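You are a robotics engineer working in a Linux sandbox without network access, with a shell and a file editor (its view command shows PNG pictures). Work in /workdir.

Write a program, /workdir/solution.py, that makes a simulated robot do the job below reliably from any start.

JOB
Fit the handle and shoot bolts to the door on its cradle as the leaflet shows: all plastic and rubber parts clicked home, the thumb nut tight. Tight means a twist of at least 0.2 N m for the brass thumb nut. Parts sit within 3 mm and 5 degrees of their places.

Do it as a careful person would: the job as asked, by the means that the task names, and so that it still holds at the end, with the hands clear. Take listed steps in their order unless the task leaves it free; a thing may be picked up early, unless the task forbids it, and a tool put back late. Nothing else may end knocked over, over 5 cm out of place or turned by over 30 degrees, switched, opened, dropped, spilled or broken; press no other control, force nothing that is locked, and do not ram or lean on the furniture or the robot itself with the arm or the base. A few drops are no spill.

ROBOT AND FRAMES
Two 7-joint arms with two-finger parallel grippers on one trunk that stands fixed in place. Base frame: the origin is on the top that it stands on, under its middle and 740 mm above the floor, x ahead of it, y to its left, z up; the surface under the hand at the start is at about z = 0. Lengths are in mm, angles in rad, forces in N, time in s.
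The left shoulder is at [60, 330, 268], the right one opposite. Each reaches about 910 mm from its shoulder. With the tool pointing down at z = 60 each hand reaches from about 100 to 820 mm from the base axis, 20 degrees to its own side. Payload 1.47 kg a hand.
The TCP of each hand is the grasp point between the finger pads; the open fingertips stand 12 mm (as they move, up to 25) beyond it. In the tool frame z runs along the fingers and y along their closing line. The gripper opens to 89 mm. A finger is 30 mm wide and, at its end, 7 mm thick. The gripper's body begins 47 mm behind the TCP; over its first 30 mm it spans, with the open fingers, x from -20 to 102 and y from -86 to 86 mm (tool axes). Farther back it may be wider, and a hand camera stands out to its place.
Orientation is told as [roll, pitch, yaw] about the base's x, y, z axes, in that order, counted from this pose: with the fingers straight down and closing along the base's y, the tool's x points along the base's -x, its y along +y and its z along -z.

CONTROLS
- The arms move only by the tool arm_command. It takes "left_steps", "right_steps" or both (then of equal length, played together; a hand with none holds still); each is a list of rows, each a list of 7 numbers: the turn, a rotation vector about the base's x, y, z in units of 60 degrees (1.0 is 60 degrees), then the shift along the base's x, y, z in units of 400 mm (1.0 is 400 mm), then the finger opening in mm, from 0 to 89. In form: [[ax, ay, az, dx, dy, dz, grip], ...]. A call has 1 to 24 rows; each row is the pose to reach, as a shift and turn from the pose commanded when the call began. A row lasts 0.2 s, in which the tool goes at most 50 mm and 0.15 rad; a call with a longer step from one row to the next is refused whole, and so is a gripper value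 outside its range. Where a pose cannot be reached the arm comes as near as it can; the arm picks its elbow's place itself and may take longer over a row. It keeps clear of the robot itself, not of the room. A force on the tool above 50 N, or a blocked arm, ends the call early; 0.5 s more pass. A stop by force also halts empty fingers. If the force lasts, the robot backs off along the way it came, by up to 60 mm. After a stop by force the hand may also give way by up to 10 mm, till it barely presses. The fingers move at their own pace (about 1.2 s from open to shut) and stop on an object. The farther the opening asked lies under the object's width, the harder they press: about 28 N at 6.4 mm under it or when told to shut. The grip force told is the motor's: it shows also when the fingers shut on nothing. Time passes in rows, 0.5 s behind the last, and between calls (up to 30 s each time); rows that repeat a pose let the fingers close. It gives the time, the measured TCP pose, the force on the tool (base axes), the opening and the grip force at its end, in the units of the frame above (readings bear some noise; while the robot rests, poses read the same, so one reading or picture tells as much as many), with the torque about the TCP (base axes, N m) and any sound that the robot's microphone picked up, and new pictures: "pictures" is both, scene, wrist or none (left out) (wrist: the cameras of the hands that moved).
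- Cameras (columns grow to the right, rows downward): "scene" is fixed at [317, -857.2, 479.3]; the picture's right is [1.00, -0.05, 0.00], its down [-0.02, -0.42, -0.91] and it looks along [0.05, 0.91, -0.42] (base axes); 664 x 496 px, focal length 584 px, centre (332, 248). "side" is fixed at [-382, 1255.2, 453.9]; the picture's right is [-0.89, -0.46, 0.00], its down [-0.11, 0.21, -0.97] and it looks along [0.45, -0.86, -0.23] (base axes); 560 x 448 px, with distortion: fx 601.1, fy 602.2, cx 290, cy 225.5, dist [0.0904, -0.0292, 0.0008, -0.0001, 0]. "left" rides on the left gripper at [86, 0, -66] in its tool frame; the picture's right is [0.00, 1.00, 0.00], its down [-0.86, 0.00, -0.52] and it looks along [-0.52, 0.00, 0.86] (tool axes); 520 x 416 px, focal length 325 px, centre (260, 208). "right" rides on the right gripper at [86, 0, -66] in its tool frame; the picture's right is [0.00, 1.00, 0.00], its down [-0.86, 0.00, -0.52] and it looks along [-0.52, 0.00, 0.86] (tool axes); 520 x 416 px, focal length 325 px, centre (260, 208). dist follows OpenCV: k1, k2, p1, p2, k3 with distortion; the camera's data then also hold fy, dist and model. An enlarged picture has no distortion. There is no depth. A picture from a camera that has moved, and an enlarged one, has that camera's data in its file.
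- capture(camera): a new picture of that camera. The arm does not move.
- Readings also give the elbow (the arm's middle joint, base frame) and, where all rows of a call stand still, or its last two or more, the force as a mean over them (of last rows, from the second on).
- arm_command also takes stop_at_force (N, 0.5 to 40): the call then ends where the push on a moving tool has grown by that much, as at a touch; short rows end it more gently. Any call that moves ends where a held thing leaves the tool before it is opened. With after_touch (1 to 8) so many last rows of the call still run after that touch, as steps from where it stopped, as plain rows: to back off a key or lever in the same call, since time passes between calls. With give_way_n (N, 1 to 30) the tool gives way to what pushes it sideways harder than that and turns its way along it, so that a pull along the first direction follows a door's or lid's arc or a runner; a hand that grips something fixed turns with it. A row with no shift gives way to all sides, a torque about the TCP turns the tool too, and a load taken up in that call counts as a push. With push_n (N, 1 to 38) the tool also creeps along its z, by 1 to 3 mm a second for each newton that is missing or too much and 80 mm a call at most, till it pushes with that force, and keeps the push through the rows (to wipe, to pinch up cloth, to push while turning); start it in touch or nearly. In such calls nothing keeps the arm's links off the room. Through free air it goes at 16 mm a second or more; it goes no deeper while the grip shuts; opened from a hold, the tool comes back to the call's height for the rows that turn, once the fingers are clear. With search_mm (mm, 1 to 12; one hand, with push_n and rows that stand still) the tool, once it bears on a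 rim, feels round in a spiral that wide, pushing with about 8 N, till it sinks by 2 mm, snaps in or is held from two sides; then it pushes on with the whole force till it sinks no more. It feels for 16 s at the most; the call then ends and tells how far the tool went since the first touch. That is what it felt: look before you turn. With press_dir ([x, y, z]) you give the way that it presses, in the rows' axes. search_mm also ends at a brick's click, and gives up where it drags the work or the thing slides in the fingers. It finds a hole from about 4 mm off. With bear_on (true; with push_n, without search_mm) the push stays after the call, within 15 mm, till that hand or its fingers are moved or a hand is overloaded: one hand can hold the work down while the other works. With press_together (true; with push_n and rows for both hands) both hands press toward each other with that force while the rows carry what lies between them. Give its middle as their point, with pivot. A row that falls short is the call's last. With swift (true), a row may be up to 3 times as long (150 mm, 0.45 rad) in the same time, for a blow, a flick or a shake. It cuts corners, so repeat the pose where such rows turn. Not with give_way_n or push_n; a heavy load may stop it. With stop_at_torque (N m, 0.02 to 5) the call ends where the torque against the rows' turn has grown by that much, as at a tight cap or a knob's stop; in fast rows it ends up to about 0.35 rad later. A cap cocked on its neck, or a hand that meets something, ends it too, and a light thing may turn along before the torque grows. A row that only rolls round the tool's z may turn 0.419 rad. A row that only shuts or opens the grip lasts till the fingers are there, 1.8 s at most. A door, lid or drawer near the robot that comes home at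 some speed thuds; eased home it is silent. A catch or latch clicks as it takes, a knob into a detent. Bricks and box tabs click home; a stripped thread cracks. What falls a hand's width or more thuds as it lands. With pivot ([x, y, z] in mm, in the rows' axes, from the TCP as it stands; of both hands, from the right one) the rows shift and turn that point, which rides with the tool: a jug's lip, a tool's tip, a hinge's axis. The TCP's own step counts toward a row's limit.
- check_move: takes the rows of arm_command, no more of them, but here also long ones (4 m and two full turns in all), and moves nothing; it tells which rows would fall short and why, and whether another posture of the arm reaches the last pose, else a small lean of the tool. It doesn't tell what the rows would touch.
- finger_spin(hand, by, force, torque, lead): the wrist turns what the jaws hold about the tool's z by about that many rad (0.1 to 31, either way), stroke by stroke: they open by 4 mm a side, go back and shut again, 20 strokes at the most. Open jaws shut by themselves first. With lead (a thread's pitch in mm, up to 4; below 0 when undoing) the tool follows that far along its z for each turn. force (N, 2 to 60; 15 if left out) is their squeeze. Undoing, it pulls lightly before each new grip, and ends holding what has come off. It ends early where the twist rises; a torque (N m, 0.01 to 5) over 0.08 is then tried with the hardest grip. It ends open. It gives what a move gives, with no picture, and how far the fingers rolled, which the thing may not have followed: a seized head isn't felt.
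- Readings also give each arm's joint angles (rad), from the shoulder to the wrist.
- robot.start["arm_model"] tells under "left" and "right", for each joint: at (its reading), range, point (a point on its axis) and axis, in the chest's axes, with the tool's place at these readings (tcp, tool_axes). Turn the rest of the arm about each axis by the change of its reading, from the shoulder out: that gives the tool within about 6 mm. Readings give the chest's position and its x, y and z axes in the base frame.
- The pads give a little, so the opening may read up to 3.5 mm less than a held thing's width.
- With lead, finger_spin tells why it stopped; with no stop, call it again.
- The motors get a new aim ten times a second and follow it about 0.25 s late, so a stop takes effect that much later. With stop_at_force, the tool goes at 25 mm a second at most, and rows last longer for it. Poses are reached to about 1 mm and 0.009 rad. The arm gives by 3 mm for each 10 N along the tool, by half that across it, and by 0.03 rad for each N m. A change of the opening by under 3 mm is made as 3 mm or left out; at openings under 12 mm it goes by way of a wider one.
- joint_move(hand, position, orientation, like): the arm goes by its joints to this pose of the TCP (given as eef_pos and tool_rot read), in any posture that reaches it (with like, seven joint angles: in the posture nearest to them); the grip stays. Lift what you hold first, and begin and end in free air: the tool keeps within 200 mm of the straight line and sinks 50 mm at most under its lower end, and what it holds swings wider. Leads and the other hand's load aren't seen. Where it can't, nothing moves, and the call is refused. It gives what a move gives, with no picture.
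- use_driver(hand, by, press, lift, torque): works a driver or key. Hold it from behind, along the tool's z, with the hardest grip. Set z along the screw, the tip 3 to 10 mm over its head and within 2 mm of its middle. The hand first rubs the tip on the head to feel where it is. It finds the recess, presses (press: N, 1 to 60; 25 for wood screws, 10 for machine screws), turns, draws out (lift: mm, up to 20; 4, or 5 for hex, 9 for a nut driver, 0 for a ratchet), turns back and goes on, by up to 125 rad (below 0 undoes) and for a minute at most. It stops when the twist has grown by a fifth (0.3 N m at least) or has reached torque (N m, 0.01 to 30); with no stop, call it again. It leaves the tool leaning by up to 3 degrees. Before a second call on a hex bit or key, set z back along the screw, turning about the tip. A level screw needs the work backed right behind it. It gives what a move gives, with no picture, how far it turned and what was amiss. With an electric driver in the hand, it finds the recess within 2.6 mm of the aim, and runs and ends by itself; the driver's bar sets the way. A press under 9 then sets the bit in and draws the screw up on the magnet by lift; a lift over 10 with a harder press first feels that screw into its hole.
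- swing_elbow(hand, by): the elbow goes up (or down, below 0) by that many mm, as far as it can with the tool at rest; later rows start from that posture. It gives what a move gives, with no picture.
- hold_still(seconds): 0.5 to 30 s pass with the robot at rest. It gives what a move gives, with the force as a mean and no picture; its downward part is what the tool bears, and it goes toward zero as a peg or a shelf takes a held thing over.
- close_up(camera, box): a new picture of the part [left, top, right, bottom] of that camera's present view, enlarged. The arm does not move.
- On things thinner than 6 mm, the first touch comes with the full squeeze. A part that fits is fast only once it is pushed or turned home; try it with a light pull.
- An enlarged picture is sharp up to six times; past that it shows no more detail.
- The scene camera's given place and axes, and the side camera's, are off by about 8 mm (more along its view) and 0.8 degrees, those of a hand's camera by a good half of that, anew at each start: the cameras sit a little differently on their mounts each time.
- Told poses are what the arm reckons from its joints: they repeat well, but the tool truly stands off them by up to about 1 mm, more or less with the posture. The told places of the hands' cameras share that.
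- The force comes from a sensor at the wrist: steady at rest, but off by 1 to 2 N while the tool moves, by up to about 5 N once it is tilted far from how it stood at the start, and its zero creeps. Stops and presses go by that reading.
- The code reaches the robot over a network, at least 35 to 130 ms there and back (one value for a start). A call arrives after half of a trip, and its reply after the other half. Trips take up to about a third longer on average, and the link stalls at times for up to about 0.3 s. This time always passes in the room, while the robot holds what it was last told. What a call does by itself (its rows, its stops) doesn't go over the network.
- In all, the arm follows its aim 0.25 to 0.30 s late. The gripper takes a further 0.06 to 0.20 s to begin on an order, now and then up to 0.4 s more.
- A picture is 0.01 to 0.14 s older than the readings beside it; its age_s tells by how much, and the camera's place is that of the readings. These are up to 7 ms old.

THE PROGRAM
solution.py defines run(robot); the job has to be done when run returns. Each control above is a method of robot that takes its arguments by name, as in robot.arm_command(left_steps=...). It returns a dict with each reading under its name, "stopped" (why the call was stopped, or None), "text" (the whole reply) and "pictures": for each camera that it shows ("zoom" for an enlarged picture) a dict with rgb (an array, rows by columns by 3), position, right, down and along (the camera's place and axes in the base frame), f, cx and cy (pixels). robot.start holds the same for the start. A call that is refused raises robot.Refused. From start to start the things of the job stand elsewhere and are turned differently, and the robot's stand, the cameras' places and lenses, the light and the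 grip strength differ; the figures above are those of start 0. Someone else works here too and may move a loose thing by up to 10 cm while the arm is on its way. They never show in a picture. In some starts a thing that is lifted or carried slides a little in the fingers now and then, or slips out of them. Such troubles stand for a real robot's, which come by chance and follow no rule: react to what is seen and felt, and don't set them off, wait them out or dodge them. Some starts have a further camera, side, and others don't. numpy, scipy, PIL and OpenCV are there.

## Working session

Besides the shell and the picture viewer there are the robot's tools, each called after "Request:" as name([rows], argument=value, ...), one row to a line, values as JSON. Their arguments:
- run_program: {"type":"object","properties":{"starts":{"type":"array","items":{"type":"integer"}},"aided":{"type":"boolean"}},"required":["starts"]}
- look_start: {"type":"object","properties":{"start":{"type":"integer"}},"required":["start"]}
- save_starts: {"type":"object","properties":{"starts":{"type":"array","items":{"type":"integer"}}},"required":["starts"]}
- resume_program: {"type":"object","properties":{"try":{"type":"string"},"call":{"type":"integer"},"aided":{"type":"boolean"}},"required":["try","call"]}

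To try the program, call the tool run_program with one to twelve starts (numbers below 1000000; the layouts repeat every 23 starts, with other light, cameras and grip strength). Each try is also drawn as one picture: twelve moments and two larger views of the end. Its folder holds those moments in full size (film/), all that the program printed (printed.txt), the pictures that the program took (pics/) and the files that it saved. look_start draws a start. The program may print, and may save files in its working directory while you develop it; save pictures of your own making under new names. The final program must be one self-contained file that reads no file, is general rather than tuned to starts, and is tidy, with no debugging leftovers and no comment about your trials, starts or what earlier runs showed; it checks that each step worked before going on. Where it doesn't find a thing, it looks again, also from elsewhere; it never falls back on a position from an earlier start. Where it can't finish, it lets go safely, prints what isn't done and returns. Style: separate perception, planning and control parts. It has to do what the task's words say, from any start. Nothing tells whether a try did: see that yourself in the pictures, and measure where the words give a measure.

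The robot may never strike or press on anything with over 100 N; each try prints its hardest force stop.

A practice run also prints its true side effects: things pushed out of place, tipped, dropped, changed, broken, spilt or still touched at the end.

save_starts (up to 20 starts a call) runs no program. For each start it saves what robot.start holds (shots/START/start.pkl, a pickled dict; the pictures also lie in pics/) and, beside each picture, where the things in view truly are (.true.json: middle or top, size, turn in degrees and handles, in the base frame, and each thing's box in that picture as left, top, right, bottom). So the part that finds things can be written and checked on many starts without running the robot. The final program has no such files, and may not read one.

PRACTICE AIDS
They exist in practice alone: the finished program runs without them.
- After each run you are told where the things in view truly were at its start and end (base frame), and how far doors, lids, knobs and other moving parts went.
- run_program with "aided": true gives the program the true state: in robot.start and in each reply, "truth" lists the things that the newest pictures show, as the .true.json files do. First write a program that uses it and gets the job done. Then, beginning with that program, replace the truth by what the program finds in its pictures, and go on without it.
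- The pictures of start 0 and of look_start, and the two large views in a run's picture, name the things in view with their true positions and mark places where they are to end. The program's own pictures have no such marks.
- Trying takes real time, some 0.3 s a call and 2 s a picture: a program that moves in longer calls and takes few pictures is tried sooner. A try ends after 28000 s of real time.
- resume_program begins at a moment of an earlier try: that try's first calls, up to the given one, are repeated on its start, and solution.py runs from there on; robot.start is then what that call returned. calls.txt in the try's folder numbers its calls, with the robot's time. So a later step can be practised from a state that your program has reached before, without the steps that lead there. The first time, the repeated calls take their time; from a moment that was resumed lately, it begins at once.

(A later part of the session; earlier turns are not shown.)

```bash
cd /workdir && python dev/v.py 27 4 0 2000 0 | grep -v "< journey\|< placement" | cut -c1-200; echo ======; python dev/v.py 27 1 0 2000 0 | grep -v "< journey\|< placement" | cut -c1-200
```

```text
32   mount [ 0.61  0.12 -0.04] [-2.28 -1.33  8.74] [442.2 -356.3 0.0 y1.5 t0.0] spread 0.14
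32   < calibrate [442.2 -356.3 0.0 y1.5 t0.0] 2.2s
86   mount [-0.12  0.28  0.08] [ 4.73 -1.17 -2.13] [441.9 -357.8 0.0 y1.7 t0.0] spread 0.21
86   < calibrate [441.9 -357.8 0.0 y1.7 t0.0] 1.7s
86 done: look at the bench
170 done: put the handle into its nest
221 done: lay the door on the cradle
#160 t254.2 arm_c {'push_n': 8, 'search_mm': 3} r 266.0,-377.1,85.8 -0.004,-0.18,2.903 F-0.2,0.6,1.2 g25.2/28 STOP 4 (right hand): sank {'the right tool went since the first touch': [-0.8, -1.3, -3.0]
#169 t267.1 arm_c {'push_n': 37, 'give_way_n': 2} r 263.2,-374.0,91.4 0.005,0.004,1.571 F-2.9,2.1,38.8 g13.6/2  {'heard': 'snap'}
270 done: click the bush home
300 done: put the crank on the spindle
#200 joint_move REFUSED it found no way there; nothing moved
384 done: put the shoot bolts on their pins
#264 t416.4 arm_c  r 232.8,-372.7,112.3 0.004,-0.132,2.878 F-0.3,-0.9,0.8 g0.0/22  {'heard': 'snap'}
#287 t447.3 arm_c {'push_n': 37, 'give_way_n': 2} r 282.0,-374.6,108.9 0.007,0.0,-2.356 F-4.6,1.2,36.5 g0.0/21  {'heard': 'snap, pop'}
#288 t448.5 arm_c  r 281.8,-375.0,110.1 -0.011,-0.011,-2.357 F-2.7,-0.1,5.1 g0.0/22  {'heard': 'snap'}
450 done: click the clips home
#325 t505.7 arm_c {'push_n': 37, 'give_way_n': 2} r 231.2,-304.1,109.0 -0.005,-0.103,-3.14 F-5.8,0.3,38.6 g0.0/22  {'heard': 'snap'}
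#383 t590.6 arm_c {'push_n': 37, 'give_way_n': 2} r 240.8,-232.5,107.7 0.007,0.002,3.14 F-2.3,-5.7,38.3 g0.0/22  {'heard': 'snap'}
#422 t648.8 arm_c {'push_n': 37, 'give_way_n': 2} r 281.2,-444.4,107.7 -0.003,0.005,2.356 F-3.3,3.2,38.4 g0.0/22  {'heard': 'snap'}
#446 t685.7 arm_c {'push_n': 37, 'give_way_n': 2} r 281.1,-514.8,107.7 0.009,-0.003,-1.831 F-2.2,1.3,35.5 g0.0/22  {'heard': 'snap'}
688 done: click the guides home
727   < lower False 0.0s
739 == make_room washer@[507.7 -3.4 2.7 y-0.0 t179.9] (B[259.7 -373.8 82.0 y0.1 t0.0])
745 == make_room washer@[507.4 -3.7 2.6 y-0.0 t179.6] (B[259.7 -373.8 82.0 y0.1 t0.0])
745   < shove (right [486.5 -3.7 26.8 y90.0 t180.0] [20.0, 0.0, 0.0]) 55.4s
789   < inspect False 1.1s
791 == make_room washer@[510.9 -3.8 -0.3 y-0.0 t0.1] (B[259.7 -373.8 82.0 y0.1 t0.0])
797 == make_room washer@[510.6 -3.8 0.4 y-0.0 t0.5] (B[259.7 -373.8 82.0 y0.1 t0.0])
797   < shove (right [489.7 -3.8 25.9 y90.0 t180.0] [20.0, 0.0, 0.0]) 57.2s
839 == make_room washer@[521.5 -4.2 -0.3 y-0.0 t0.3] (B[259.7 -373.8 82.0 y0.1 t0.0])
839   < shove (right [500.6 -4.2 26.9 y90.0 t180.0] [20.0, 0.0, 0.0]) 56.6s
882 == make_room washer@[529.3 -3.8 -0.3 y-47.1 t0.6] (B[259.7 -373.8 82.0 y0.1 t0.0])
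882   < shove (right [508.3 -3.8 26.8 y90.0 t180.0] [20.0, 0.0, 0.0]) 57.2s
924   < inspect False 1.0s
926 == make_room washer@[530.3 -3.2 -0.3 y-0.0 t0.2] (B[259.7 -373.8 82.0 y0.1 t0.0])
950 done: put the washer on
#573 t1129.5 finge {'by': 31, 'force': 20, 'torque': 0.27, 'lead': 1} r 260.0,-374.2,114.8 -0.002,0.004,3.03 F-0.1,-0.7,0.0 g37.7/0 the twist at the wrist rose to the torque asked for {'fingers rolled
1137   < try_twist 0.26 0.0s
1138 the thumb nut resists 0.26 N m, 2.8 mm above its seat
1138   < tighten False 0.4s
#586 t1158.1 finge {'by': 31, 'force': 20, 'torque': 0.27, 'lead': 1} r 260.4,-373.5,114.6 -0.007,0.001,1.428 F0.1,-0.9,-0.1 g37.7/0 the twist at the wrist rose to the torque asked for {'fingers rolle
1163   < try_twist 0.27 0.0s
1164 the thumb nut resists 0.27 N m, 0.7 mm above its seat
1164 done: tighten the thumb nut
1184 == recover right
1184 the fingers met something on their way to the buffer
1411   < lower False 0.0s
#859 joint_move REFUSED it found no way there; nothing moved
#981 t1759.2 arm_c {'push_n': 37, 'give_way_n': 2} r 322.2,-524.8,105.4 -0.009,-0.006,0.007 F-3.0,0.7,36.2 g0.0/22  {'heard': 'snap'}
#1023 t1819.9 arm_c {'push_n': 8, 'search_mm': 3} r 318.1,-224.4,94.0 -0.004,-0.014,0.002 F-0.1,-0.6,0.6 g15.7/28 STOP 4 (right hand): sank {'the right tool went since the first touch': [2.9, 0.2, -5.
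#1031 t1830.2 arm_c {'push_n': 37, 'give_way_n': 2} r 322.1,-223.5,105.5 0.002,-0.005,-0.26 F-2.8,-4.3,38.0 g0.0/22  {'heard': 'snap'}
1833 done: click the buffers home
1838 All steps are done.
======
33   mount [0.21 0.02 0.  ] [2.04 0.13 0.08] [442.1 -165.9 0.0 y1.6 t0.0] spread 0.16
33   < calibrate [442.1 -165.9 0.0 y1.6 t0.0] 1.8s
69   mount [0.07 0.03 0.04] [7.01 4.78 4.7 ] [441.5 -164.0 0.0 y1.7 t0.0] spread 0.26
69   < calibrate [441.5 -164.0 0.0 y1.7 t0.0] 1.7s
73 done: look at the bench
118 done: put the handle into its nest
204 done: lay the door on the cradle
#157 t237.0 arm_c {'push_n': 37, 'give_way_n': 2} r 261.8,-173.7,91.3 0.002,0.002,-1.565 F-0.2,0.2,1.7 g14.7/0 STOP 6 (right hand): the force on the tool passed its limit at 50 N (the readings are fro
239 done: click the bush home
261 done: put the crank on the spindle
355 done: put the shoot bolts on their pins
#249 t382.9 arm_c {'push_n': 37, 'give_way_n': 2} r 235.3,-173.3,108.7 -0.007,0.023,3.136 F-3.6,-4.2,37.3 g0.0/22  {'heard': 'snap'}
#271 t413.6 arm_c {'push_n': 37, 'give_way_n': 2} r 287.2,-173.0,108.7 0.0,-0.017,-3.138 F-2.6,-3.1,37.0 g0.0/22  {'heard': 'snap'}
416 done: click the clips home
#332 t503.4 arm_c {'push_n': 37, 'give_way_n': 2} r 240.7,-104.1,107.5 -0.002,0.0,-3.138 F-1.5,-1.7,34.8 g0.0/22  {'heard': 'snap'}
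#378 t564.0 arm_c {'push_n': 37, 'give_way_n': 2} r 240.8,-33.7,107.3 -0.005,0.002,3.141 F-1.7,-5.4,38.1 g0.0/22  {'heard': 'snap'}
568 == make_room guide@[340.0 -397.8 7.0 y-11.8 t90.0] (B[280.2 -244.6 70.2 y0.1 t0.0] B[280.3 -314.6 70.2 y0.1 t0.0])
572 == make_room guide@[339.7 -398.2 8.0 y-11.7 t89.4] (B[280.2 -244.6 70.2 y0.1 t0.0] B[280.3 -314.6 70.2 y0.1 t0.0])
572   < shove (right [311.1 -398.5 35.1 y-90.0 t154.8] [90.0, 0.0, 0.0]) 2.2s
#432 t647.6 arm_c {'push_n': 37, 'give_way_n': 2} r 282.0,-245.3,107.4 0.0,0.005,-2.356 F-2.6,-1.8,36.9 g0.0/22  {'heard': 'snap'}
#487 t718.9 arm_c {'push_n': 37, 'give_way_n': 2} r 282.5,-315.9,107.4 0.005,0.0,-1.835 F-4.1,-3.4,39.1 g0.0/22  {'heard': 'snap'}
721 done: click the guides home
739 done: put the washer on
#532 t921.4 finge {'by': 31, 'force': 20, 'torque': 0.27, 'lead': 1} r 259.7,-174.7,116.3 0.0,-0.002,2.443 F0.5,-1.5,0.8 g37.4/0 the twist at the wrist rose to the torque asked for {, 'fingers rolled'
926   < try_twist 0.28 0.0s
927 the thumb nut resists 0.28 N m, 0.1 mm above its seat
927 done: tighten the thumb nut
#586 t994.8 arm_c {'push_n': 37, 'give_way_n': 2} r 323.2,-324.6,105.3 -0.003,0.008,-3.141 F-2.7,-2.2,36.2 g0.0/23  {'heard': 'snap'}
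#600 t1020.1 joint  r 364.8,-151.0,164.8 0.391,-0.503,-1.154 F1.2,-2.1,1.6 g0.0/22 stopped (right hand): the held thing left the tool {'heard': 'thud'}
1020 == recover right
1021 the right arm was stopped: stopped (right hand): the held thing left the tool; the commanded pose is now the measured one
1028   < inspect False 2.3s
#655 t1099.9 arm_c {'push_n': 37, 'give_way_n': 2} l 320.1,-25.0,105.1 -0.01,0.007,1.053 F-0.1,1.9,33.8 g0.0/22  {'heard': 'snap'}
1102 done: click the buffers home
1108 All steps are done.
```

View /workdir/runs/027_start4/film.png

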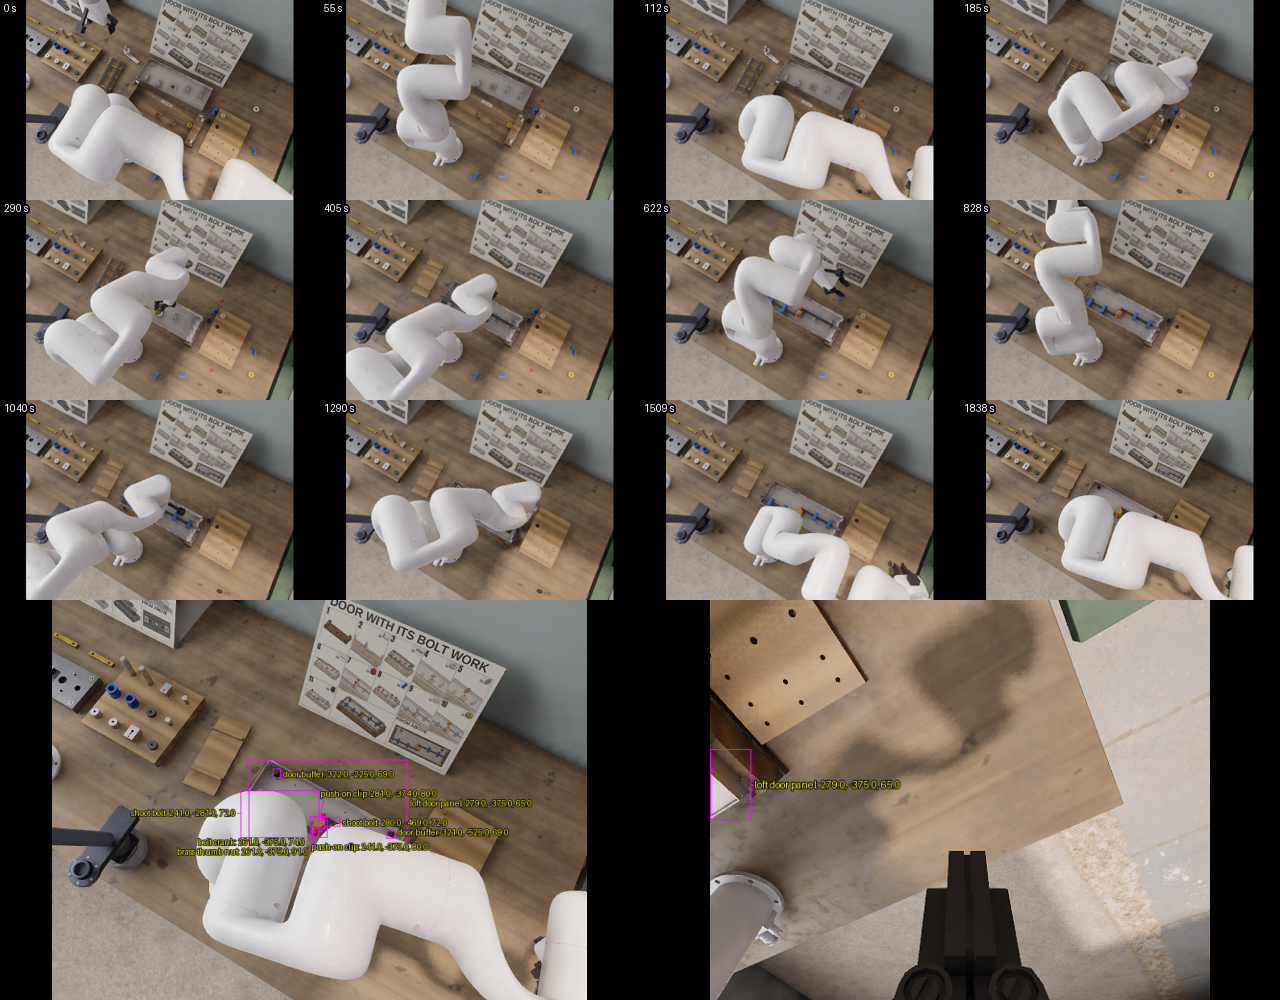

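```bash
cd /workdir && python dev/v.py 27 4 384 450 2 | cut -c1-210
```

```text
#241 t384.1 joint  r 353.9,-469.7,251.3 0.002,-0.051,-3.142 F-0.2,-0.6,0.1 g21.2/0
  > pose_from_two Fit([280.5 -373.3 69.8 y-90.2 t2.2] s0.71 n445) f106 f107 share (0.82 0.94) misfit 0.9
  > fit Fit([259.8 -373.7 66.0 y-179.9 t0.3] s0.60 n686) f108 f109 share (0.67 0.82) misfit 1.0
  seat shift [ 0.96 -0.03  0.  ]
  > fit Fit([274.8 -374.0 52.0 y0.0 t0.0] s0.67 n806) f110 f111
  seat shift [-0.23 -0.24  0.  ]
384 done: put the shoot bolts on their pins
384 == fit_parts clip (B[238.8 -373.7 74.0 y0.1 t0.0] B[278.8 -373.6 74.0 y0.1 t0.0]) 
384 == inspect clip@[483.6 -599.1 -0.0 y-0.0 t0.0]
#243 t388.0 joint  r 473.7,-600.3,110.8 -0.003,0.244,-3.14 F-0.4,-0.6,0.2 g21.2/0
  > pose_from_one Fit([484.1 -600.8 -0.0 y0.0 t0.2] s0.85 n152) f112 share (0.95) misfit 1.8
  < journey (2.60 Grip(r [478.5 -599.3 29.1 y-15.0 t169.8] w14/30 room1.5 hold[-0.0, -10.4, 3.8]) Grip(r [233.1 -372.1 105.5 y-14.9 t170.0] w14/23 room4.0 hold[0.0, -10.4, 3.8] -> [238.8 -373.7 76.5 y-104.9 t0.
#245 t390.8 joint  r 478.3,-599.7,84.5 -0.002,-0.182,2.876 F-0.3,-0.5,0.3 g21.2/0
#246 t392.0 arm_c  r 478.3,-599.7,84.4 -0.004,-0.182,2.878 F-0.3,-0.8,0.2 g30.4/0
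  > fit Fit([483.4 -600.5 -0.0 y-105.0 t0.3] s0.83 n153) f113 share (0.88) misfit 0.7
#248 t395.1 arm_c {saf: 5} r 477.7,-598.7,28.8 0.003,-0.176,2.885 F-0.3,-0.7,0.2 g30.4/0
#249 t396.6 arm_c  r 477.6,-598.7,28.8 0.003,-0.176,2.885 F-0.4,-0.8,0.4 g13.6/28
#250 t397.4 arm_c  r 477.3,-598.1,58.0 0.003,-0.178,2.885 F-0.3,-0.5,0.1 g13.6/28
#251 t399.8 joint  r 232.1,-372.3,165.7 0.0,-0.173,2.878 F-0.2,-0.7,0.1 g13.6/28
#252 t400.6 arm_c  r 234.1,-372.0,136.0 0.004,-0.177,2.887 F-0.4,-0.7,0.1 g13.6/28
  > pose_in_hand Fit([239.7 -373.5 107.1 y-104.5 t0.5] s0.72 n70) f114 share (0.76) misfit 0.5
  > fit Fit([259.5 -373.8 66.1 y180.0 t0.3] s0.73 n252) f115 share (0.87) misfit 0.7
  seat shift [ 0.69 -0.1   0.  ]
#254 t401.8 arm_c  r 233.9,-372.0,135.9 -0.007,-0.183,2.878 F-0.1,-0.5,0.2 g13.6/28
#255 t404.2 arm_c {saf: 3} r 234.8,-372.5,104.6 0.005,-0.185,2.885 F-0.5,-0.6,0.8 g13.6/28 STOP 8 (right hand): F
#256 t405.3 arm_c  r 234.7,-372.5,104.5 0.005,-0.187,2.885 F-0.1,-0.8,0.2 g22.9/0
#257 t406.3 arm_c  r 234.2,-372.9,159.1 0.005,-0.183,2.885 F-0.2,-0.8,-0.1 g22.9/0
  > fit Fit([240.1 -374.1 75.7 y-104.9 t0.2] s0.84 n139) f116 share (0.82) misfit 0.8
  > fit Fit([260.1 -374.2 66.1 y-179.8 t0.3] s0.78 n194) f117 share (0.92) misfit 1.4
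  seat shift [ 1.23 -0.55  0.  ]
406 == press clip@[240.1 -374.1 75.7 y-104.9 t0.2] B[240.1 -374.2 74.0 y0.1 t0.0]
406   < touch (right [231.9 -372.0 111.9 y-15.0 t172.0]) 0.1s
#259 t407.5 joint  r 231.3,-372.2,166.7 -0.002,-0.143,2.878 F-0.1,-0.6,-0.1 g22.9/0
#260 t408.9 arm_c  r 231.7,-372.4,167.5 -0.002,-0.143,2.878 F-0.1,-0.6,0.0 g0.0/22
#261 t411.7 arm_c {saf: 5} r 232.0,-372.0,115.9 0.005,-0.138,2.876 F-0.3,-0.7,0.1 g0.0/22
#262 t413.9 arm_c {'push_n': 37, 'give_way_n': 2} r 231.2,-372.7,110.7 0.005,-0.099,2.876 F-6.2,0.3,38.1 g0.0/22
#263 t415.0 arm_c  r 231.0,-372.9,110.5 0.004,-0.098,2.878 F-7.0,2.3,42.5 g0.0/22
#264 t416.4 arm_c  r 232.8,-372.7,112.3 0.004,-0.132,2.878 F-0.3,-0.9,0.8 g0.0/22  {'heard': 'snap'}
#265 t417.4 arm_c  r 233.3,-372.8,166.8 0.004,-0.129,2.878 F-0.1,-0.9,0.0 g0.0/22
417 == inspect clip@[162.4 -695.7 -0.0 y0.0 t0.0]
#266 t419.5 joint  r 163.5,-685.6,110.4 -0.002,0.248,1.307 F0.1,-0.7,0.0 g0.0/22
  > pose_from_one Fit([162.0 -696.7 0.0 y0.0 t0.3] s0.86 n134) f118 share (1.00) misfit 1.2
  < journey (2.55 Grip(r [159.9 -704.6 27.6 y-105.0 t179.7] w14/30 room1.9 hold[0.0, 8.0, 2.0]) Grip(r [286.8 -373.6 104.1 y0.1 t180.0] w14/23 room4.5 hold[0.0, 8.0, 2.0] -> [278.8 -373.6 76.5 y-89.9 t0.0])) 0.
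#268 t421.4 joint  r 159.9,-704.6,83.5 0.005,-0.007,1.313 F-0.3,-0.6,0.1 g0.0/22
#269 t422.8 arm_c  r 160.0,-704.8,83.3 0.003,-0.006,1.312 F-0.3,-0.5,0.0 g29.9/0
  > fit Fit([162.1 -696.5 -0.0 y165.0 t0.4] s0.82 n153) f119 share (0.96) misfit 0.3
#271 t426.0 arm_c {saf: 5} r 159.6,-704.4,27.3 -0.002,-0.001,1.304 F-0.1,-0.6,0.0 g29.9/0
#272 t427.8 arm_c  r 159.5,-704.4,27.3 -0.007,-0.007,1.304 F-0.1,-0.6,0.1 g13.6/28
#273 t428.6 arm_c  r 159.4,-704.1,57.3 -0.007,-0.005,1.304 F0.0,-0.6,0.0 g13.6/28
#274 t429.5 arm_c  r 162.7,-716.3,56.8 -0.005,-0.008,1.304 F-0.1,-0.2,0.0 g13.6/28
#275 t431.0 joint  r 296.8,-537.7,138.4 -0.003,0.002,2.274 F-0.3,-0.7,-0.2 g13.6/28
#276 t432.4 joint  r 286.7,-373.5,164.1 -0.002,0.0,-3.136 F-0.2,-0.7,0.2 g13.6/27
#277 t433.3 arm_c  r 286.6,-373.4,134.3 0.0,0.002,3.136 F-0.2,-0.5,0.0 g13.6/28
  > pose_in_hand Fit([277.7 -373.3 106.9 y-90.3 t0.1] s0.73 n70) f120 share (0.96) misfit 0.8
  > fit Fit([260.4 -374.5 66.0 y179.9 t0.3] s0.66 n162) f121 share (0.83) misfit 1.8
  seat shift [ 1.54 -0.88  0.  ]
#279 t434.4 arm_c  r 289.3,-375.5,134.4 0.0,0.001,-3.138 F-0.2,-0.6,0.1 g13.6/28
#280 t436.9 arm_c {saf: 3} r 289.7,-374.1,103.0 0.0,0.0,-3.138 F-0.8,-0.7,1.3 g13.6/28 STOP 8 (right hand): F
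#281 t438.1 arm_c  r 289.6,-374.1,102.9 0.0,0.0,-3.138 F-0.2,-0.7,0.2 g22.9/0
#282 t439.3 arm_c  r 289.2,-374.0,157.8 0.007,0.003,-3.138 F-0.2,-0.8,-0.2 g22.9/0
  > fit Fit([280.8 -374.3 75.7 y-89.9 t0.1] s0.88 n153) f122 share (0.83) misfit 0.5
  > fit Fit([260.7 -374.5 66.0 y-179.6 t0.3] s0.75 n235) f123 share (0.93) misfit 2.2
  seat shift [ 1.9  -0.76  0.  ]
439 == press clip@[280.8 -374.3 75.7 y-89.9 t0.1] B[280.7 -374.4 74.0 y0.1 t0.0]
439   < touch (right [280.7 -374.4 110.5 y45.0 t180.0]) 0.1s
#284 t441.2 joint  r 280.6,-374.5,165.4 0.002,0.002,-2.357 F-0.1,-0.5,-0.1 g22.9/0
#285 t442.5 arm_c  r 280.7,-374.4,165.3 0.002,0.002,-2.357 F0.0,-0.5,-0.1 g0.0/23
#286 t445.1 arm_c {saf: 5} r 280.7,-374.5,115.9 0.0,0.0,-2.357 F-0.1,-0.7,0.2 g0.0/23
#287 t447.3 arm_c {'push_n': 37, 'give_way_n': 2} r 282.0,-374.6,108.9 0.007,0.0,-2.356 F-4.6,1.2,36.5 g0.0/21  {'heard': 'snap, pop'}
#288 t448.5 arm_c  r 281.8,-375.0,110.1 -0.011,-0.011,-2.357 F-2.7,-0.1,5.1 g0.0/22  {'heard': 'snap'}
#289 t449.6 arm_c  r 282.2,-374.8,164.5 -0.007,-0.008,-2.356 F-0.1,-0.6,0.1 g0.0/23
450 done: click the clips home
450 == fit_parts guide (B[239.6 -303.8 70.2 y0.1 t0.0] B[239.5 -233.8 70.2 y0.1 t0.0] B[279.9 -443.7 70.2 y0.1 t0.0] B[280.0
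450 == inspect guide@[20.4 -486.2 7.0 y169.2 t89.9]
```

```bash
cd /workdir && python dev/v.py 27 4 688 750 2 | cut -c1-210; python dev/v.py 27 4 915 951 1 | cut -c1-210
```

```text
#449 t689.7 joint  r 403.0,-640.4,128.6 0.0,0.25,-2.613 F-0.6,-0.9,0.3 g0.0/23
  > pose_from_one Fit([410.7 -635.3 20.6 y0.0 t0.1] s0.75 n165) f163 share (1.00) misfit 0.9
  < journey (2.66 Grip(r [410.6 -635.3 45.8 y30.0 t179.9] w22/38 room6.1 hold[0.0, 0.0, 3.5]) Grip(r [259.7 -373.8 108.1 y0.1 t180.0] w22/31 room9.6 hold[0.0, -0.0, 3.5] -> [259.7 -373.8 86.0 y-89.9 t180.0])) 0
#451 t691.9 joint  r 410.6,-634.8,100.9 0.005,0.0,-2.618 F-0.2,-0.8,0.0 g0.0/23
#452 t693.4 arm_c  r 410.5,-634.8,100.9 0.005,0.0,-2.618 F-0.1,-0.7,-0.1 g38.0/0
  > fit Fit([410.2 -635.5 23.6 y-60.0 t179.8] s0.85 n164) f164 share (0.93) misfit 0.5
#454 t696.5 arm_c {saf: 5} r 410.3,-636.1,45.2 -0.003,0.002,-2.618 F-0.2,-0.8,0.1 g38.0/0
#455 t697.9 arm_c  r 410.4,-636.0,45.2 -0.003,0.002,-2.618 F-0.2,-0.8,0.0 g22.0/28
#456 t698.7 arm_c  r 410.3,-636.0,76.2 -0.003,0.002,-2.618 F-0.2,-0.8,0.0 g22.0/28
#457 t700.9 joint  r 260.0,-373.5,146.4 -0.002,-0.002,-3.139 F-0.2,-0.9,0.0 g22.0/28
  > pose_in_hand Fit([259.8 -373.4 124.8 y-89.9 t179.5] s0.77 n135) f165 share (0.95) misfit 0.2
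  > fit Fit([260.5 -374.2 66.0 y179.7 t0.3] s0.69 n235) f166 share (0.93) misfit 1.8
  seat shift [ 1.63 -0.54  0.  ]
#459 t702.1 arm_c  r 261.3,-374.7,146.4 0.002,0.01,-3.14 F-0.4,-0.8,0.0 g22.0/28
#460 t704.3 arm_c {saf: 3} r 261.8,-374.7,122.1 0.002,0.01,-3.14 F-0.3,-1.1,0.2 g22.0/28 STOP 8 (right hand): F
#461 t705.7 arm_c {'push_n': 6, 'give_way_n': 1.5} r 262.4,-374.8,122.0 -0.005,0.009,-3.14 F-1.2,-1.2,5.5 g22.0/28
#462 t706.5 arm_c  r 262.4,-374.8,122.0 -0.005,0.005,-3.14 F-0.5,-1.0,0.4 g22.0/28
#463 t707.5 arm_c {saf: 3} r 262.8,-374.8,122.0 -0.006,0.007,-3.14 F-0.3,-0.8,-0.1 g22.0/28 STOP 2 (right hand): F
#464 t724.8 arm_c {'push_n': 8, 'search_mm': 3} r 267.4,-374.9,114.9 -0.002,0.016,-3.109 F0.4,-2.4,8.9 g22.0/28  {'the right tool went since the first touch': [3.6, 0.0, -5.8]}
#465 t725.6 arm_c  r 267.3,-374.9,115.2 -0.005,0.009,-3.126 F-0.2,-0.8,0.7 g22.0/28
#466 t726.6 arm_c {saf: 3} r 267.8,-375.0,115.0 -0.005,0.009,-3.126 F-0.7,-1.0,0.5 g22.0/28 STOP 2 (right hand): F
727   < lower False 0.0s
#467 t727.4 arm_c  r 266.7,-374.6,139.5 -0.005,0.009,-3.126 F-0.3,-0.9,-0.2 g22.0/28
#468 t728.3 arm_c  r 267.1,-374.9,170.7 -0.005,0.009,-3.126 F0.1,-1.1,0.0 g22.0/27
#469 t729.2 joint  r 259.9,-373.8,146.3 0.0,0.002,-3.136 F-0.3,-1.0,-0.1 g22.0/28
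  > pose_in_hand Fit([258.8 -374.0 123.4 y-89.6 t142.9] s0.71 n135) f167 share (0.97) misfit 8.7
  < placement None 0.1s
  < placement Grip(r [507.9 -16.9 31.6 y89.9 t142.8] w22/31 room2.9 hold[-0.2, -2.7, 1.5]) 0.2s
#471 t730.6 arm_c  r 259.9,-373.4,177.0 0.0,0.002,-3.135 F-0.3,-1.0,-0.6 g22.0/28
#472 t733.5 joint  r 508.0,-16.7,55.8 -0.005,0.651,-1.572 F-1.2,-0.8,0.2 g22.0/27
  > pose_in_hand Fit([507.6 -2.7 37.4 y0.1 t179.8] s0.64 n137) f168 share (1.00) misfit 1.3
#474 t734.6 arm_c  r 509.0,-18.4,55.6 -0.005,0.651,-1.574 F-1.0,-0.6,0.3 g22.0/28
#475 t736.9 arm_c {saf: 3} r 508.2,-17.7,29.6 0.0,0.644,-1.569 F-1.2,-0.6,0.9 g22.0/28 STOP 7 (right hand): F
#476 t738.1 arm_c  r 508.1,-17.7,29.5 0.0,0.642,-1.569 F-1.3,-0.8,0.2 g30.7/0
#477 t739.1 arm_c  r 507.5,-18.0,84.1 0.0,0.642,-1.571 F-1.1,-0.4,0.2 g30.7/0
  > fit Fit([507.7 -3.4 2.7 y-0.0 t179.9] s0.87 n166) f169 share (1.00) misfit 0.7
  < journey (inf None None) 1.3s
739 == make_room washer@[507.7 -3.4 2.7 y-0.0 t179.9] (B[259.7 -373.8 82.0 y0.1 t0.0])
739 == inspect washer@[507.7 -3.4 2.7 y-0.0 t179.9]
#479 t742.2 joint  r 511.5,-12.4,108.2 0.004,0.253,-1.309 F-0.7,-0.7,0.0 g30.7/0
  > pose_from_one Fit([507.4 -3.8 2.7 y0.0 t179.8] s0.77 n172) f170 share (1.00) misfit 0.5
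#481 t744.6 joint  r 485.3,-8.5,105.8 0.003,-0.051,0.262 F-0.3,-0.8,-0.1 g30.7/0
  > pose_from_two Fit([507.4 -3.7 2.6 y-0.0 t179.6] s0.78 n344) f171 f172 share (1.00 0.92) misfit 0.2
  < journey (inf None None) 1.5s
745 == make_room washer@[507.4 -3.7 2.6 y-0.0 t179.6] (B[259.7 -373.8 82.0 y0.1 t0.0])
745 == shove washer@[507.4 -3.7 2.6 y-0.0 t179.6]
745   < shove (right [486.5 -3.7 26.8 y90.0 t180.0] [20.0, 0.0, 0.0]) 55.4s
920 == inspect washer@[552.8 -2.8 -0.3 y-47.1 t0.6]
  > pose_from_one Fit([553.7 -9.9 -0.3 y-0.0 t0.0] s0.05 n171) f186 share (0.00) misfit 7.1
  > pose_from_two Fit([533.8 -3.7 9.9 y-110.0 t57.1] s0.21 n310) f187 f188 share (0.45 0.37) misfit 24.1
  scan 0.1s: thumb nut 1.00 [232,-856,6] t0; ?bush 0.20 [334,-357,25] t90; ?bush 0.20 [388,-525,15] t90; ?bush 0.21 [333,-376,25] t90; ?washer 0.28 [549,-182,1] t0; ?washer 0.23 [555,-441,1] t0; buffer 0.54 [10
924   < inspect False 1.0s
924 == inspect washer@[530.8 -3.3 -0.3 y0.0 t0.1]
  > pose_from_one Fit([530.3 -3.2 -0.3 y-0.0 t0.2] s0.79 n172) f189 share (1.00) misfit 0.6
  < journey (inf None None) 1.2s
926 == make_room washer@[530.3 -3.2 -0.3 y-0.0 t0.2] (B[259.7 -373.8 82.0 y0.1 t0.0])
926 == inspect washer@[530.3 -3.2 -0.3 y-0.0 t0.2]
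  > pose_from_one Fit([530.4 -3.2 -0.3 y-0.0 t0.3] s0.72 n172) f190 share (1.00) misfit 0.1
  > pose_from_two Fit([530.6 -3.1 1.1 y104.3 t1.7] s0.67 n331) f191 f192 share (1.00 0.92) misfit 1.8
  < journey (5.06 Grip(r [533.7 -2.3 26.4 y14.3 t178.3] w22/38 room0.3 hold[-0.0, 4.0, -0.5]) Grip(r [263.7 -373.8 108.1 y0.1 t180.0] w22/31 room8.5 hold[0.0, 4.0, -0.5] -> [259.7 -373.8 83.0 y-89.9 t0.0])) 0.7
  > fit Fit([531.3 -3.5 1.1 y-75.5 t1.6] s0.83 n171) f193 share (0.90) misfit 0.8
  > pose_in_hand Fit([260.3 -373.7 121.1 y-89.7 t0.7] s0.75 n126) f194 share (0.99) misfit 0.5
  > fit Fit([258.9 -373.8 66.1 y-178.6 t0.3] s0.63 n235) f195 share (0.93) misfit 0.9
  seat shift [ 0.05 -0.17  0.  ]
#549 t947.4 arm_c {saf: 3} r 263.9,-374.3,108.0 0.003,0.012,-3.136 F-0.5,-0.6,0.8 g21.2/28 STOP 10 (right hand): F
  > fit Fit([259.9 -374.3 82.0 y-89.9 t0.2] s0.79 n156) f196 share (0.91) misfit 0.3
  > fit Fit([259.0 -374.1 66.1 y-178.1 t0.3] s0.70 n180) f197 share (0.75) misfit 1.4
  seat shift [ 0.13 -0.47  0.  ]
950 done: put the washer on
950 == fit_parts thumb nut (B[259.7 -373.8 85.0 y0.1 t0.0]) 
  < journey (1.11 Grip(r [228.7 -855.0 29.2 y-15.0 t170.0] w25/41 room1.8 hold[0.0, 0.7, 4.1]) Grip(r [261.6 -377.0 120.7 y120.1 t170.0] w25/34 room7.7 hold[0.0, 0.7, 4.1] -> [259.7 -373.8 91.5 y30.1 t0.0])) 0.
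```

```bash
cd /workdir && python dev/v.py 27 4 1164 1765 0 | cut -c1-230 | sed 's/Grip//g; s/room/r/g; s/< journey/J/; s/< placement/P/' | head -70
```

```text
  J (21.00 (r [357.9 -595.8 29.5 y96.7 t135.0] w24/31 r1.5 hold[-5.0, -10.0, 5.0]) (r [426.0 -520.0 29.5 y180.0 t180.0] w24/33 r3.9 hold[-5.0, -10.0, 5.0] -> [436.0 -525.0 8.9 y-153.4 t90.0])) 9.1s
1184 == recover right
1184 the fingers met something on their way to the buffer
  J (18.34 (r [377.7 -585.7 30.8 y-173.5 t125.6] w16/23 r0.6 hold[0.0, 7.7, 4.5]) (r [268.7 -737.0 43.5 y165.0 t145.0] w16/25 r0.8 hold[-0.0, 7.7, 4.5] -> [290.4 -742.8 17.9 y75.0 t0.0])) 8.9s
  P None 0.1s
  P (r [260.7 -846.5 35.9 y-149.9 t126.8] w16/25 r9.1 hold[-0.2, 11.7, 3.7]) 0.6s
  J (10.59 (r [265.5 -844.8 27.8 y-149.8 t115.0] w16/32 r3.7 hold[0.0, 9.1, 3.3]) (r [273.1 -752.8 44.5 y-150.0 t155.0] w16/25 r1.8 hold[-0.0, 9.1, 3.3] -> [290.4 -742.8 17.9 y120.0 t0.0])) 2.4s
  P (r [270.7 -755.6 44.7 y-150.0 t154.9] w16/25 r2.0 hold[-1.2, 12.5, 3.5]) 0.1s
  J (1.37 (r [295.9 -742.6 41.3 y180.0 t179.6] w16/32 r1.7 hold[0.0, 2.0, 1.5]) (r [319.0 -523.7 93.7 y-179.9 t180.0] w16/25 r4.0 hold[-0.0, 2.0, 1.5] -> [321.0 -523.7 66.5 y90.1 t0.0])) 2.6s
  P (r [293.2 -687.0 47.0 y150.2 t179.8] w16/25 r7.4 hold[-0.6, 4.0, 3.5]) 0.1s
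  J (9.97 (r [330.8 -697.1 39.5 y162.1 t114.9] w16/32 r1.6 hold[0.0, 6.8, 3.2]) (r [279.6 -742.5 44.3 y-179.8 t155.0] w16/25 r1.7 hold[-0.0, 6.8, 3.2] -> [297.3 -742.4 17.8 y90.2 t0.0])) 2.4s
  P (r [275.9 -743.1 44.3 y180.0 t154.5] w16/25 r1.5 hold[-0.3, 10.3, 3.3]) 0.1s
  J (1.41 (r [302.9 -736.6 41.5 y150.0 t179.3] w16/32 r1.7 hold[0.0, 2.0, 1.5]) (r [319.0 -523.7 93.7 y-179.9 t180.0] w16/25 r4.0 hold[-0.0, 2.0, 1.5] -> [321.0 -523.7 66.5 y90.1 t0.0])) 2.5s
  P (r [301.5 -681.6 47.1 y148.5 t179.6] w16/25 r7.4 hold[-0.4, 4.4, 3.5]) 0.1s
  J (10.00 (r [338.7 -693.6 39.4 y162.0 t114.9] w16/32 r1.5 hold[0.0, 6.8, 3.2]) (r [286.5 -736.9 44.4 y178.5 t155.0] w16/25 r1.7 hold[-0.0, 6.8, 3.2] -> [304.2 -737.4 17.9 y88.5 t0.0])) 2.4s
1411   < lower False 0.0s
  P None 0.1s
  P (r [259.4 -848.7 32.1 y-150.6 t123.2] w16/25 r6.1 hold[-1.2, 9.2, 0.5]) 0.7s
  P (r [260.2 -849.0 28.9 y-150.3 t124.1] w16/25 r2.7 hold[-2.0, 5.7, 1.3]) 0.1s
  J (10.27 (r [263.2 -845.7 25.4 y-150.0 t114.8] w16/32 r1.4 hold[0.0, 6.8, 3.2]) (r [298.2 -742.0 44.3 y-135.9 t155.0] w16/25 r1.7 hold[-0.0, 6.8, 3.2] -> [310.9 -729.7 17.8 y134.1 t0.0])) 2.5s
  P (r [296.4 -745.9 45.1 y-135.9 t155.9] w16/25 r2.5 hold[-1.5, 11.1, 3.9]) 0.2s
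  J (19.46 (r [331.5 -724.2 39.9 y-164.8 t115.0] w16/32 r1.8 hold[0.0, -7.0, 1.9]) (r [267.9 -851.0 30.1 y-150.0 t155.0] w16/25 r1.4 hold[0.0, -7.0, 1.9] -> [275.7 -846.5 13.9 y120.0 t90.0])) 10.6s
  P None 0.0s
  P (r [255.1 -859.2 35.8 y-150.1 t134.5] w16/25 r7.8 hold[-0.8, -8.1, -5.8]) 0.7s
  J (10.14 (r [256.7 -842.2 25.5 y19.8 t114.9] w16/32 r1.4 hold[0.0, 6.8, 3.2]) (r [330.5 -718.6 44.5 y29.3 t155.0] w16/25 r1.7 hold[-0.0, 6.8, 3.2] -> [315.1 -727.3 18.0 y-60.7 t0.0])) 2.6s
  P (r [334.4 -716.9 44.4 y29.2 t154.2] w16/25 r1.5 hold[0.5, 10.7, 3.3]) 0.2s
  J (19.87 (r [337.0 -711.3 39.7 y-135.0 t115.3] w16/32 r1.4 hold[-0.0, -6.9, -0.3]) (r [270.0 -823.9 30.2 y30.0 t155.0] w16/25 r1.4 hold[0.0, -6.9, -0.3] -> [260.3 -829.5 13.9 y-60.0 t90.0])) 10.4s
#859 joint_move REFUSED it found no way there; nothing moved
  P None 0.0s
  P (r [236.6 -842.2 35.2 y-150.5 t134.2] w16/25 r7.3 hold[0.7, -8.5, 1.5]) 0.7s
  P (r [232.4 -847.0 35.9 y-150.5 t134.4] w16/25 r8.0 hold[-1.3, -7.9, -4.6]) 0.0s
  J (12.57 (r [249.0 -849.3 29.3 y-135.2 t154.7] w16/32 r0.5 hold[0.0, 1.7, 11.1]) (r [346.3 -716.9 40.1 y-167.1 t115.0] w16/25 r1.9 hold[-0.0, 1.7, 11.1] -> [325.3 -721.7 18.1 y102.9 t0.0])) 2.7s
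  J (1.48 (r [322.2 -721.6 42.2 y162.9 t179.5] w16/32 r2.3 hold[0.0, 2.0, 2.5]) (r [319.0 -523.7 94.7 y-179.9 t180.0] w16/25 r5.0 hold[0.0, 2.0, 2.5] -> [321.0 -523.7 66.5 y90.1 t0.0])) 2.7s
  P (r [323.2 -666.9 48.1 y162.9 t179.8] w16/25 r8.2 hold[-0.3, 4.2, 4.3]) 0.1s
  J (10.40 (r [360.9 -672.7 39.5 y171.3 t114.9] w16/32 r1.3 hold[0.0, 6.8, 3.2]) (r [307.6 -721.0 44.6 y177.9 t155.0] w16/25 r1.7 hold[0.0, 6.8, 3.2] -> [325.3 -721.7 18.1 y87.9 t0.0])) 2.6s
  J (1.40 (r [330.4 -718.9 41.8 y-165.0 t179.7] w16/32 r1.9 hold[-0.0, 2.0, 1.5]) (r [319.0 -523.7 93.7 y-179.9 t180.0] w16/25 r4.0 hold[-0.0, 2.0, 1.5] -> [321.0 -523.7 66.5 y90.1 t0.0])) 2.7s
  P (r [330.5 -664.0 48.2 y163.1 t179.8] w16/25 r8.3 hold[-0.4, 3.3, 4.4]) 0.1s
  J (1.32 (r [332.1 -663.7 42.1 y163.1 t180.0] w16/32 r2.3 hold[0.0, 2.0, 2.5]) (r [319.0 -523.7 94.7 y-179.9 t180.0] w16/25 r5.0 hold[0.0, 2.0, 2.5] -> [321.0 -523.7 66.5 y90.1 t0.0])) 2.7s
#981 t1759.2 arm_c {'push_n': 37, 'give_way_n': 2} r 322.2,-524.8,105.4 -0.009,-0.006,0.007 F-3.0,0.7,36.2 g0.0/22  {'heard': 'snap'}
  J (12.28 (r [105.5 -780.1 29.4 y-72.1 t155.0] w16/32 r0.6 hold[-0.0, 1.7, 11.1]) (r [316.3 -733.2 40.1 y43.1 t115.0] w16/25 r1.9 hold[-0.0, 1.7, 11.1] -> [332.1 -718.4 18.1 y-46.9 t0.0])) 1.8s
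```

```bash
cd /workdir && python dev/v.py 27 1 228 240 2 | cut -c1-330; python dev/v.py 27 1 1000 1045 2 | cut -c1-230; python dev/v.py 27 1 118 204 0 | cut -c1-200
```

```text
#150 t228.4 arm_c {saf: 3} r 259.5,-179.1,84.5 0.003,-0.005,-1.574 F0.1,0.0,0.4 g25.2/28
#151 t229.6 arm_c  r 259.4,-179.2,84.4 0.003,-0.005,-1.574 F0.1,-0.2,0.5 g34.3/0
#152 t230.6 arm_c  r 259.2,-179.4,139.2 0.0,-0.007,-1.574 F0.1,0.2,0.0 g34.3/0
  > fit Fit([260.5 -175.0 59.7 y0.1 t0.0] s0.90 n172) f078 share (0.98) misfit 0.4
  > fit Fit([260.9 -173.1 12.0 y-89.8 t0.0] s0.64 n112) f079 share (0.00) misfit 0.9
  seat shift [ 0.76 -0.04  0.  ]
231 == press bush@[260.5 -175.0 59.7 y0.1 t0.0] B[260.9 -174.7 58.0 y0.1 t0.0]
231   < touch (right [260.9 -174.7 91.4 y90.0 t180.0]) 0.0s
#154 t231.6 joint  r 261.8,-174.2,146.8 -0.002,-0.004,-1.569 F0.2,0.5,0.3 g34.3/0
#155 t232.8 arm_c  r 261.7,-174.5,146.5 -0.004,0.0,-1.574 F0.3,0.1,0.2 g15.7/0
#156 t235.3 arm_c {saf: 5} r 260.3,-175.3,96.5 0.002,0.004,-1.565 F0.2,-0.2,0.2 g15.7/0
#157 t237.0 arm_c {'push_n': 37, 'give_way_n': 2} r 261.8,-173.7,91.3 0.002,0.002,-1.565 F-0.2,0.2,1.7 g14.7/0 STOP 6 (right hand): the force on the tool passed its limit at 50 N (the readings are from after the stop) {'heard': 'snap'}
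#158 t237.9 arm_c  r 262.6,-173.4,92.3 0.003,0.002,-1.565 F0.1,-0.2,0.2 g14.3/0 
#159 t238.9 arm_c  r 262.2,-174.0,147.0 0.005,0.003,-1.566 F-0.1,-0.1,0.2 g14.3/0 
239 done: click the bush home
239 == fit_parts crank (B[260.1 -174.7 66.0 y0.1 t0.0])
239 == inspect crank@[295.6 221.8 0.0 y171.8 t0.1]
#590 t1000.7 joint  r 152.9,-543.7,117.1 -0.002,0.249,-2.883 F1.0,-1.7,1.0 g0.0/23 
  > pose_from_one Fit([158.5 -545.6 7.8 y-26.6 t90.0] s0.82 n218) f202 share (1.00) misfit 1.6
  < journey (14.48 Grip(r [169.1 -524.6 29.5 y-116.6 t135.0] w16/32 room1.5 hold[0.0, 3.5, 5.4]) Grip(r [299.1 -24.6 90.1 y-179.9 t135.0] w16/25 room3.3 hold[0.0, 3.5, 5.4] -> [320.8 -24.5 66.5 y90.1 t0.0])) 1.3s
#592 t1007.9 joint  r 168.7,-524.6,84.3 0.0,0.785,1.108 F0.5,-1.4,0.5 g0.0/23 
#593 t1009.2 arm_c  r 168.7,-524.6,84.3 0.002,0.785,1.108 F0.5,-1.4,0.7 g31.8/0 
  > fit Fit([158.9 -545.6 7.8 y153.3 t90.0] s0.92 n197) f203 share (1.00) misfit 0.4
#595 t1012.1 arm_c {saf: 5} r 169.9,-524.6,29.5 0.002,0.785,1.108 F0.5,-1.4,0.6 g31.8/0 
#596 t1013.5 arm_c  r 170.0,-524.6,29.6 0.002,0.785,1.108 F0.5,-1.5,0.8 g15.0/27 
#597 t1014.3 arm_c  r 170.3,-524.8,60.0 0.0,0.785,1.108 F0.7,-1.4,0.8 g15.0/28 
#598 t1015.1 arm_c  r 170.0,-524.6,89.3 0.002,0.785,1.11 F0.6,-1.3,0.6 g15.0/28 
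#599 t1017.9 joint  r 364.8,-332.8,136.9 0.768,-0.017,-2.55 F0.8,-1.4,0.7 g15.0/28 
#600 t1020.1 joint  r 364.8,-151.0,164.8 0.391,-0.503,-1.154 F1.2,-2.1,1.6 g0.0/22 stopped (right hand): the held thing left the tool {'heard': 'thud'}
1020 == recover right
#601 t1020.9 arm_c  r 364.4,-153.9,194.2 0.391,-0.499,-1.161 F0.9,-1.5,0.7 g0.0/23 
1021 the right arm was stopped: stopped (right hand): the held thing left the tool; the commanded pose is now the measured one
1021 == inspect buffer@[380.8 -161.0 3.4 y34.6 t24.2]
#602 t1023.7 joint  r 386.8,-168.8,116.8 0.001,0.251,-0.525 F0.8,-1.7,0.7 g0.0/23 
  > pose_from_one Fit([392.1 -154.6 6.4 y-20.0 t50.0] s0.05 n232) f204 share (0.00) misfit 32.9
#604 t1027.5 joint  r 401.0,-149.8,115.1 0.004,-0.052,-2.614 F0.7,-1.7,0.8 g0.0/23 
  > pose_from_two Fit([372.4 -155.8 25.9 y73.3 t139.7] s0.11 n457) f205 f206 share (0.00 0.09) misfit 36.4
  scan 0.7s: ?bush 0.21 [335,-159,25] t90; ?bush 0.21 [388,-338,15] t90; ?bush 0.23 [363,147,13] t90; ?washer 0.19 [220,-365,61] t0; ?washer 0.27 [549,-217,3] t0; ?washer 0.28 [547,-195,3] t0; ?washer 0.20 [337,-2,61] t0; ?buffer 
1028   < inspect False 2.3s
1028 == inspect buffer@[417.7 -159.9 7.9 y15.4 t90.0]
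#610 t1031.5 joint  r 407.7,-153.9,117.2 0.002,0.246,3.14 F0.8,-1.9,0.8 g0.0/23 
  > pose_from_one Fit([418.0 -159.6 7.9 y15.5 t89.9] s0.88 n222) f207 share (0.98) misfit 0.5
  < journey (10.73 Grip(r [416.6 -154.8 28.5 y15.5 t179.9] w24/40 room2.8 hold[-5.0, 0.0, 5.0]) Grip(r [436.0 -160.0 29.5 y-0.0 t180.0] w24/33 room3.9 hold[-5.0, 0.0, 5.0] -> [436.0 -165.0 8.9 y-153.4 t90.0])) 7.1s
#612 t1039.2 joint  r 416.9,-155.1,83.5 -0.003,0.004,-2.869 F0.9,-2.0,0.9 g0.0/23 
#613 t1040.7 arm_c  r 416.5,-155.3,83.3 -0.002,-0.002,-2.869 F0.7,-1.9,0.9 g39.9/0 
  > fit Fit([417.6 -159.7 7.9 y-74.2 t90.0] s0.91 n205) f208 share (0.99) misfit 0.4
#615 t1043.6 arm_c {saf: 5} r 416.5,-154.2,28.8 -0.002,-0.002,-2.869 F0.4,-2.0,0.8 g39.9/0 
#616 t1044.9 arm_c  r 416.5,-154.2,28.8 -0.002,-0.002,-2.869 F0.6,-2.0,1.1 g23.1/27 
118 done: put the handle into its nest
204 done: lay the door on the cradle
```

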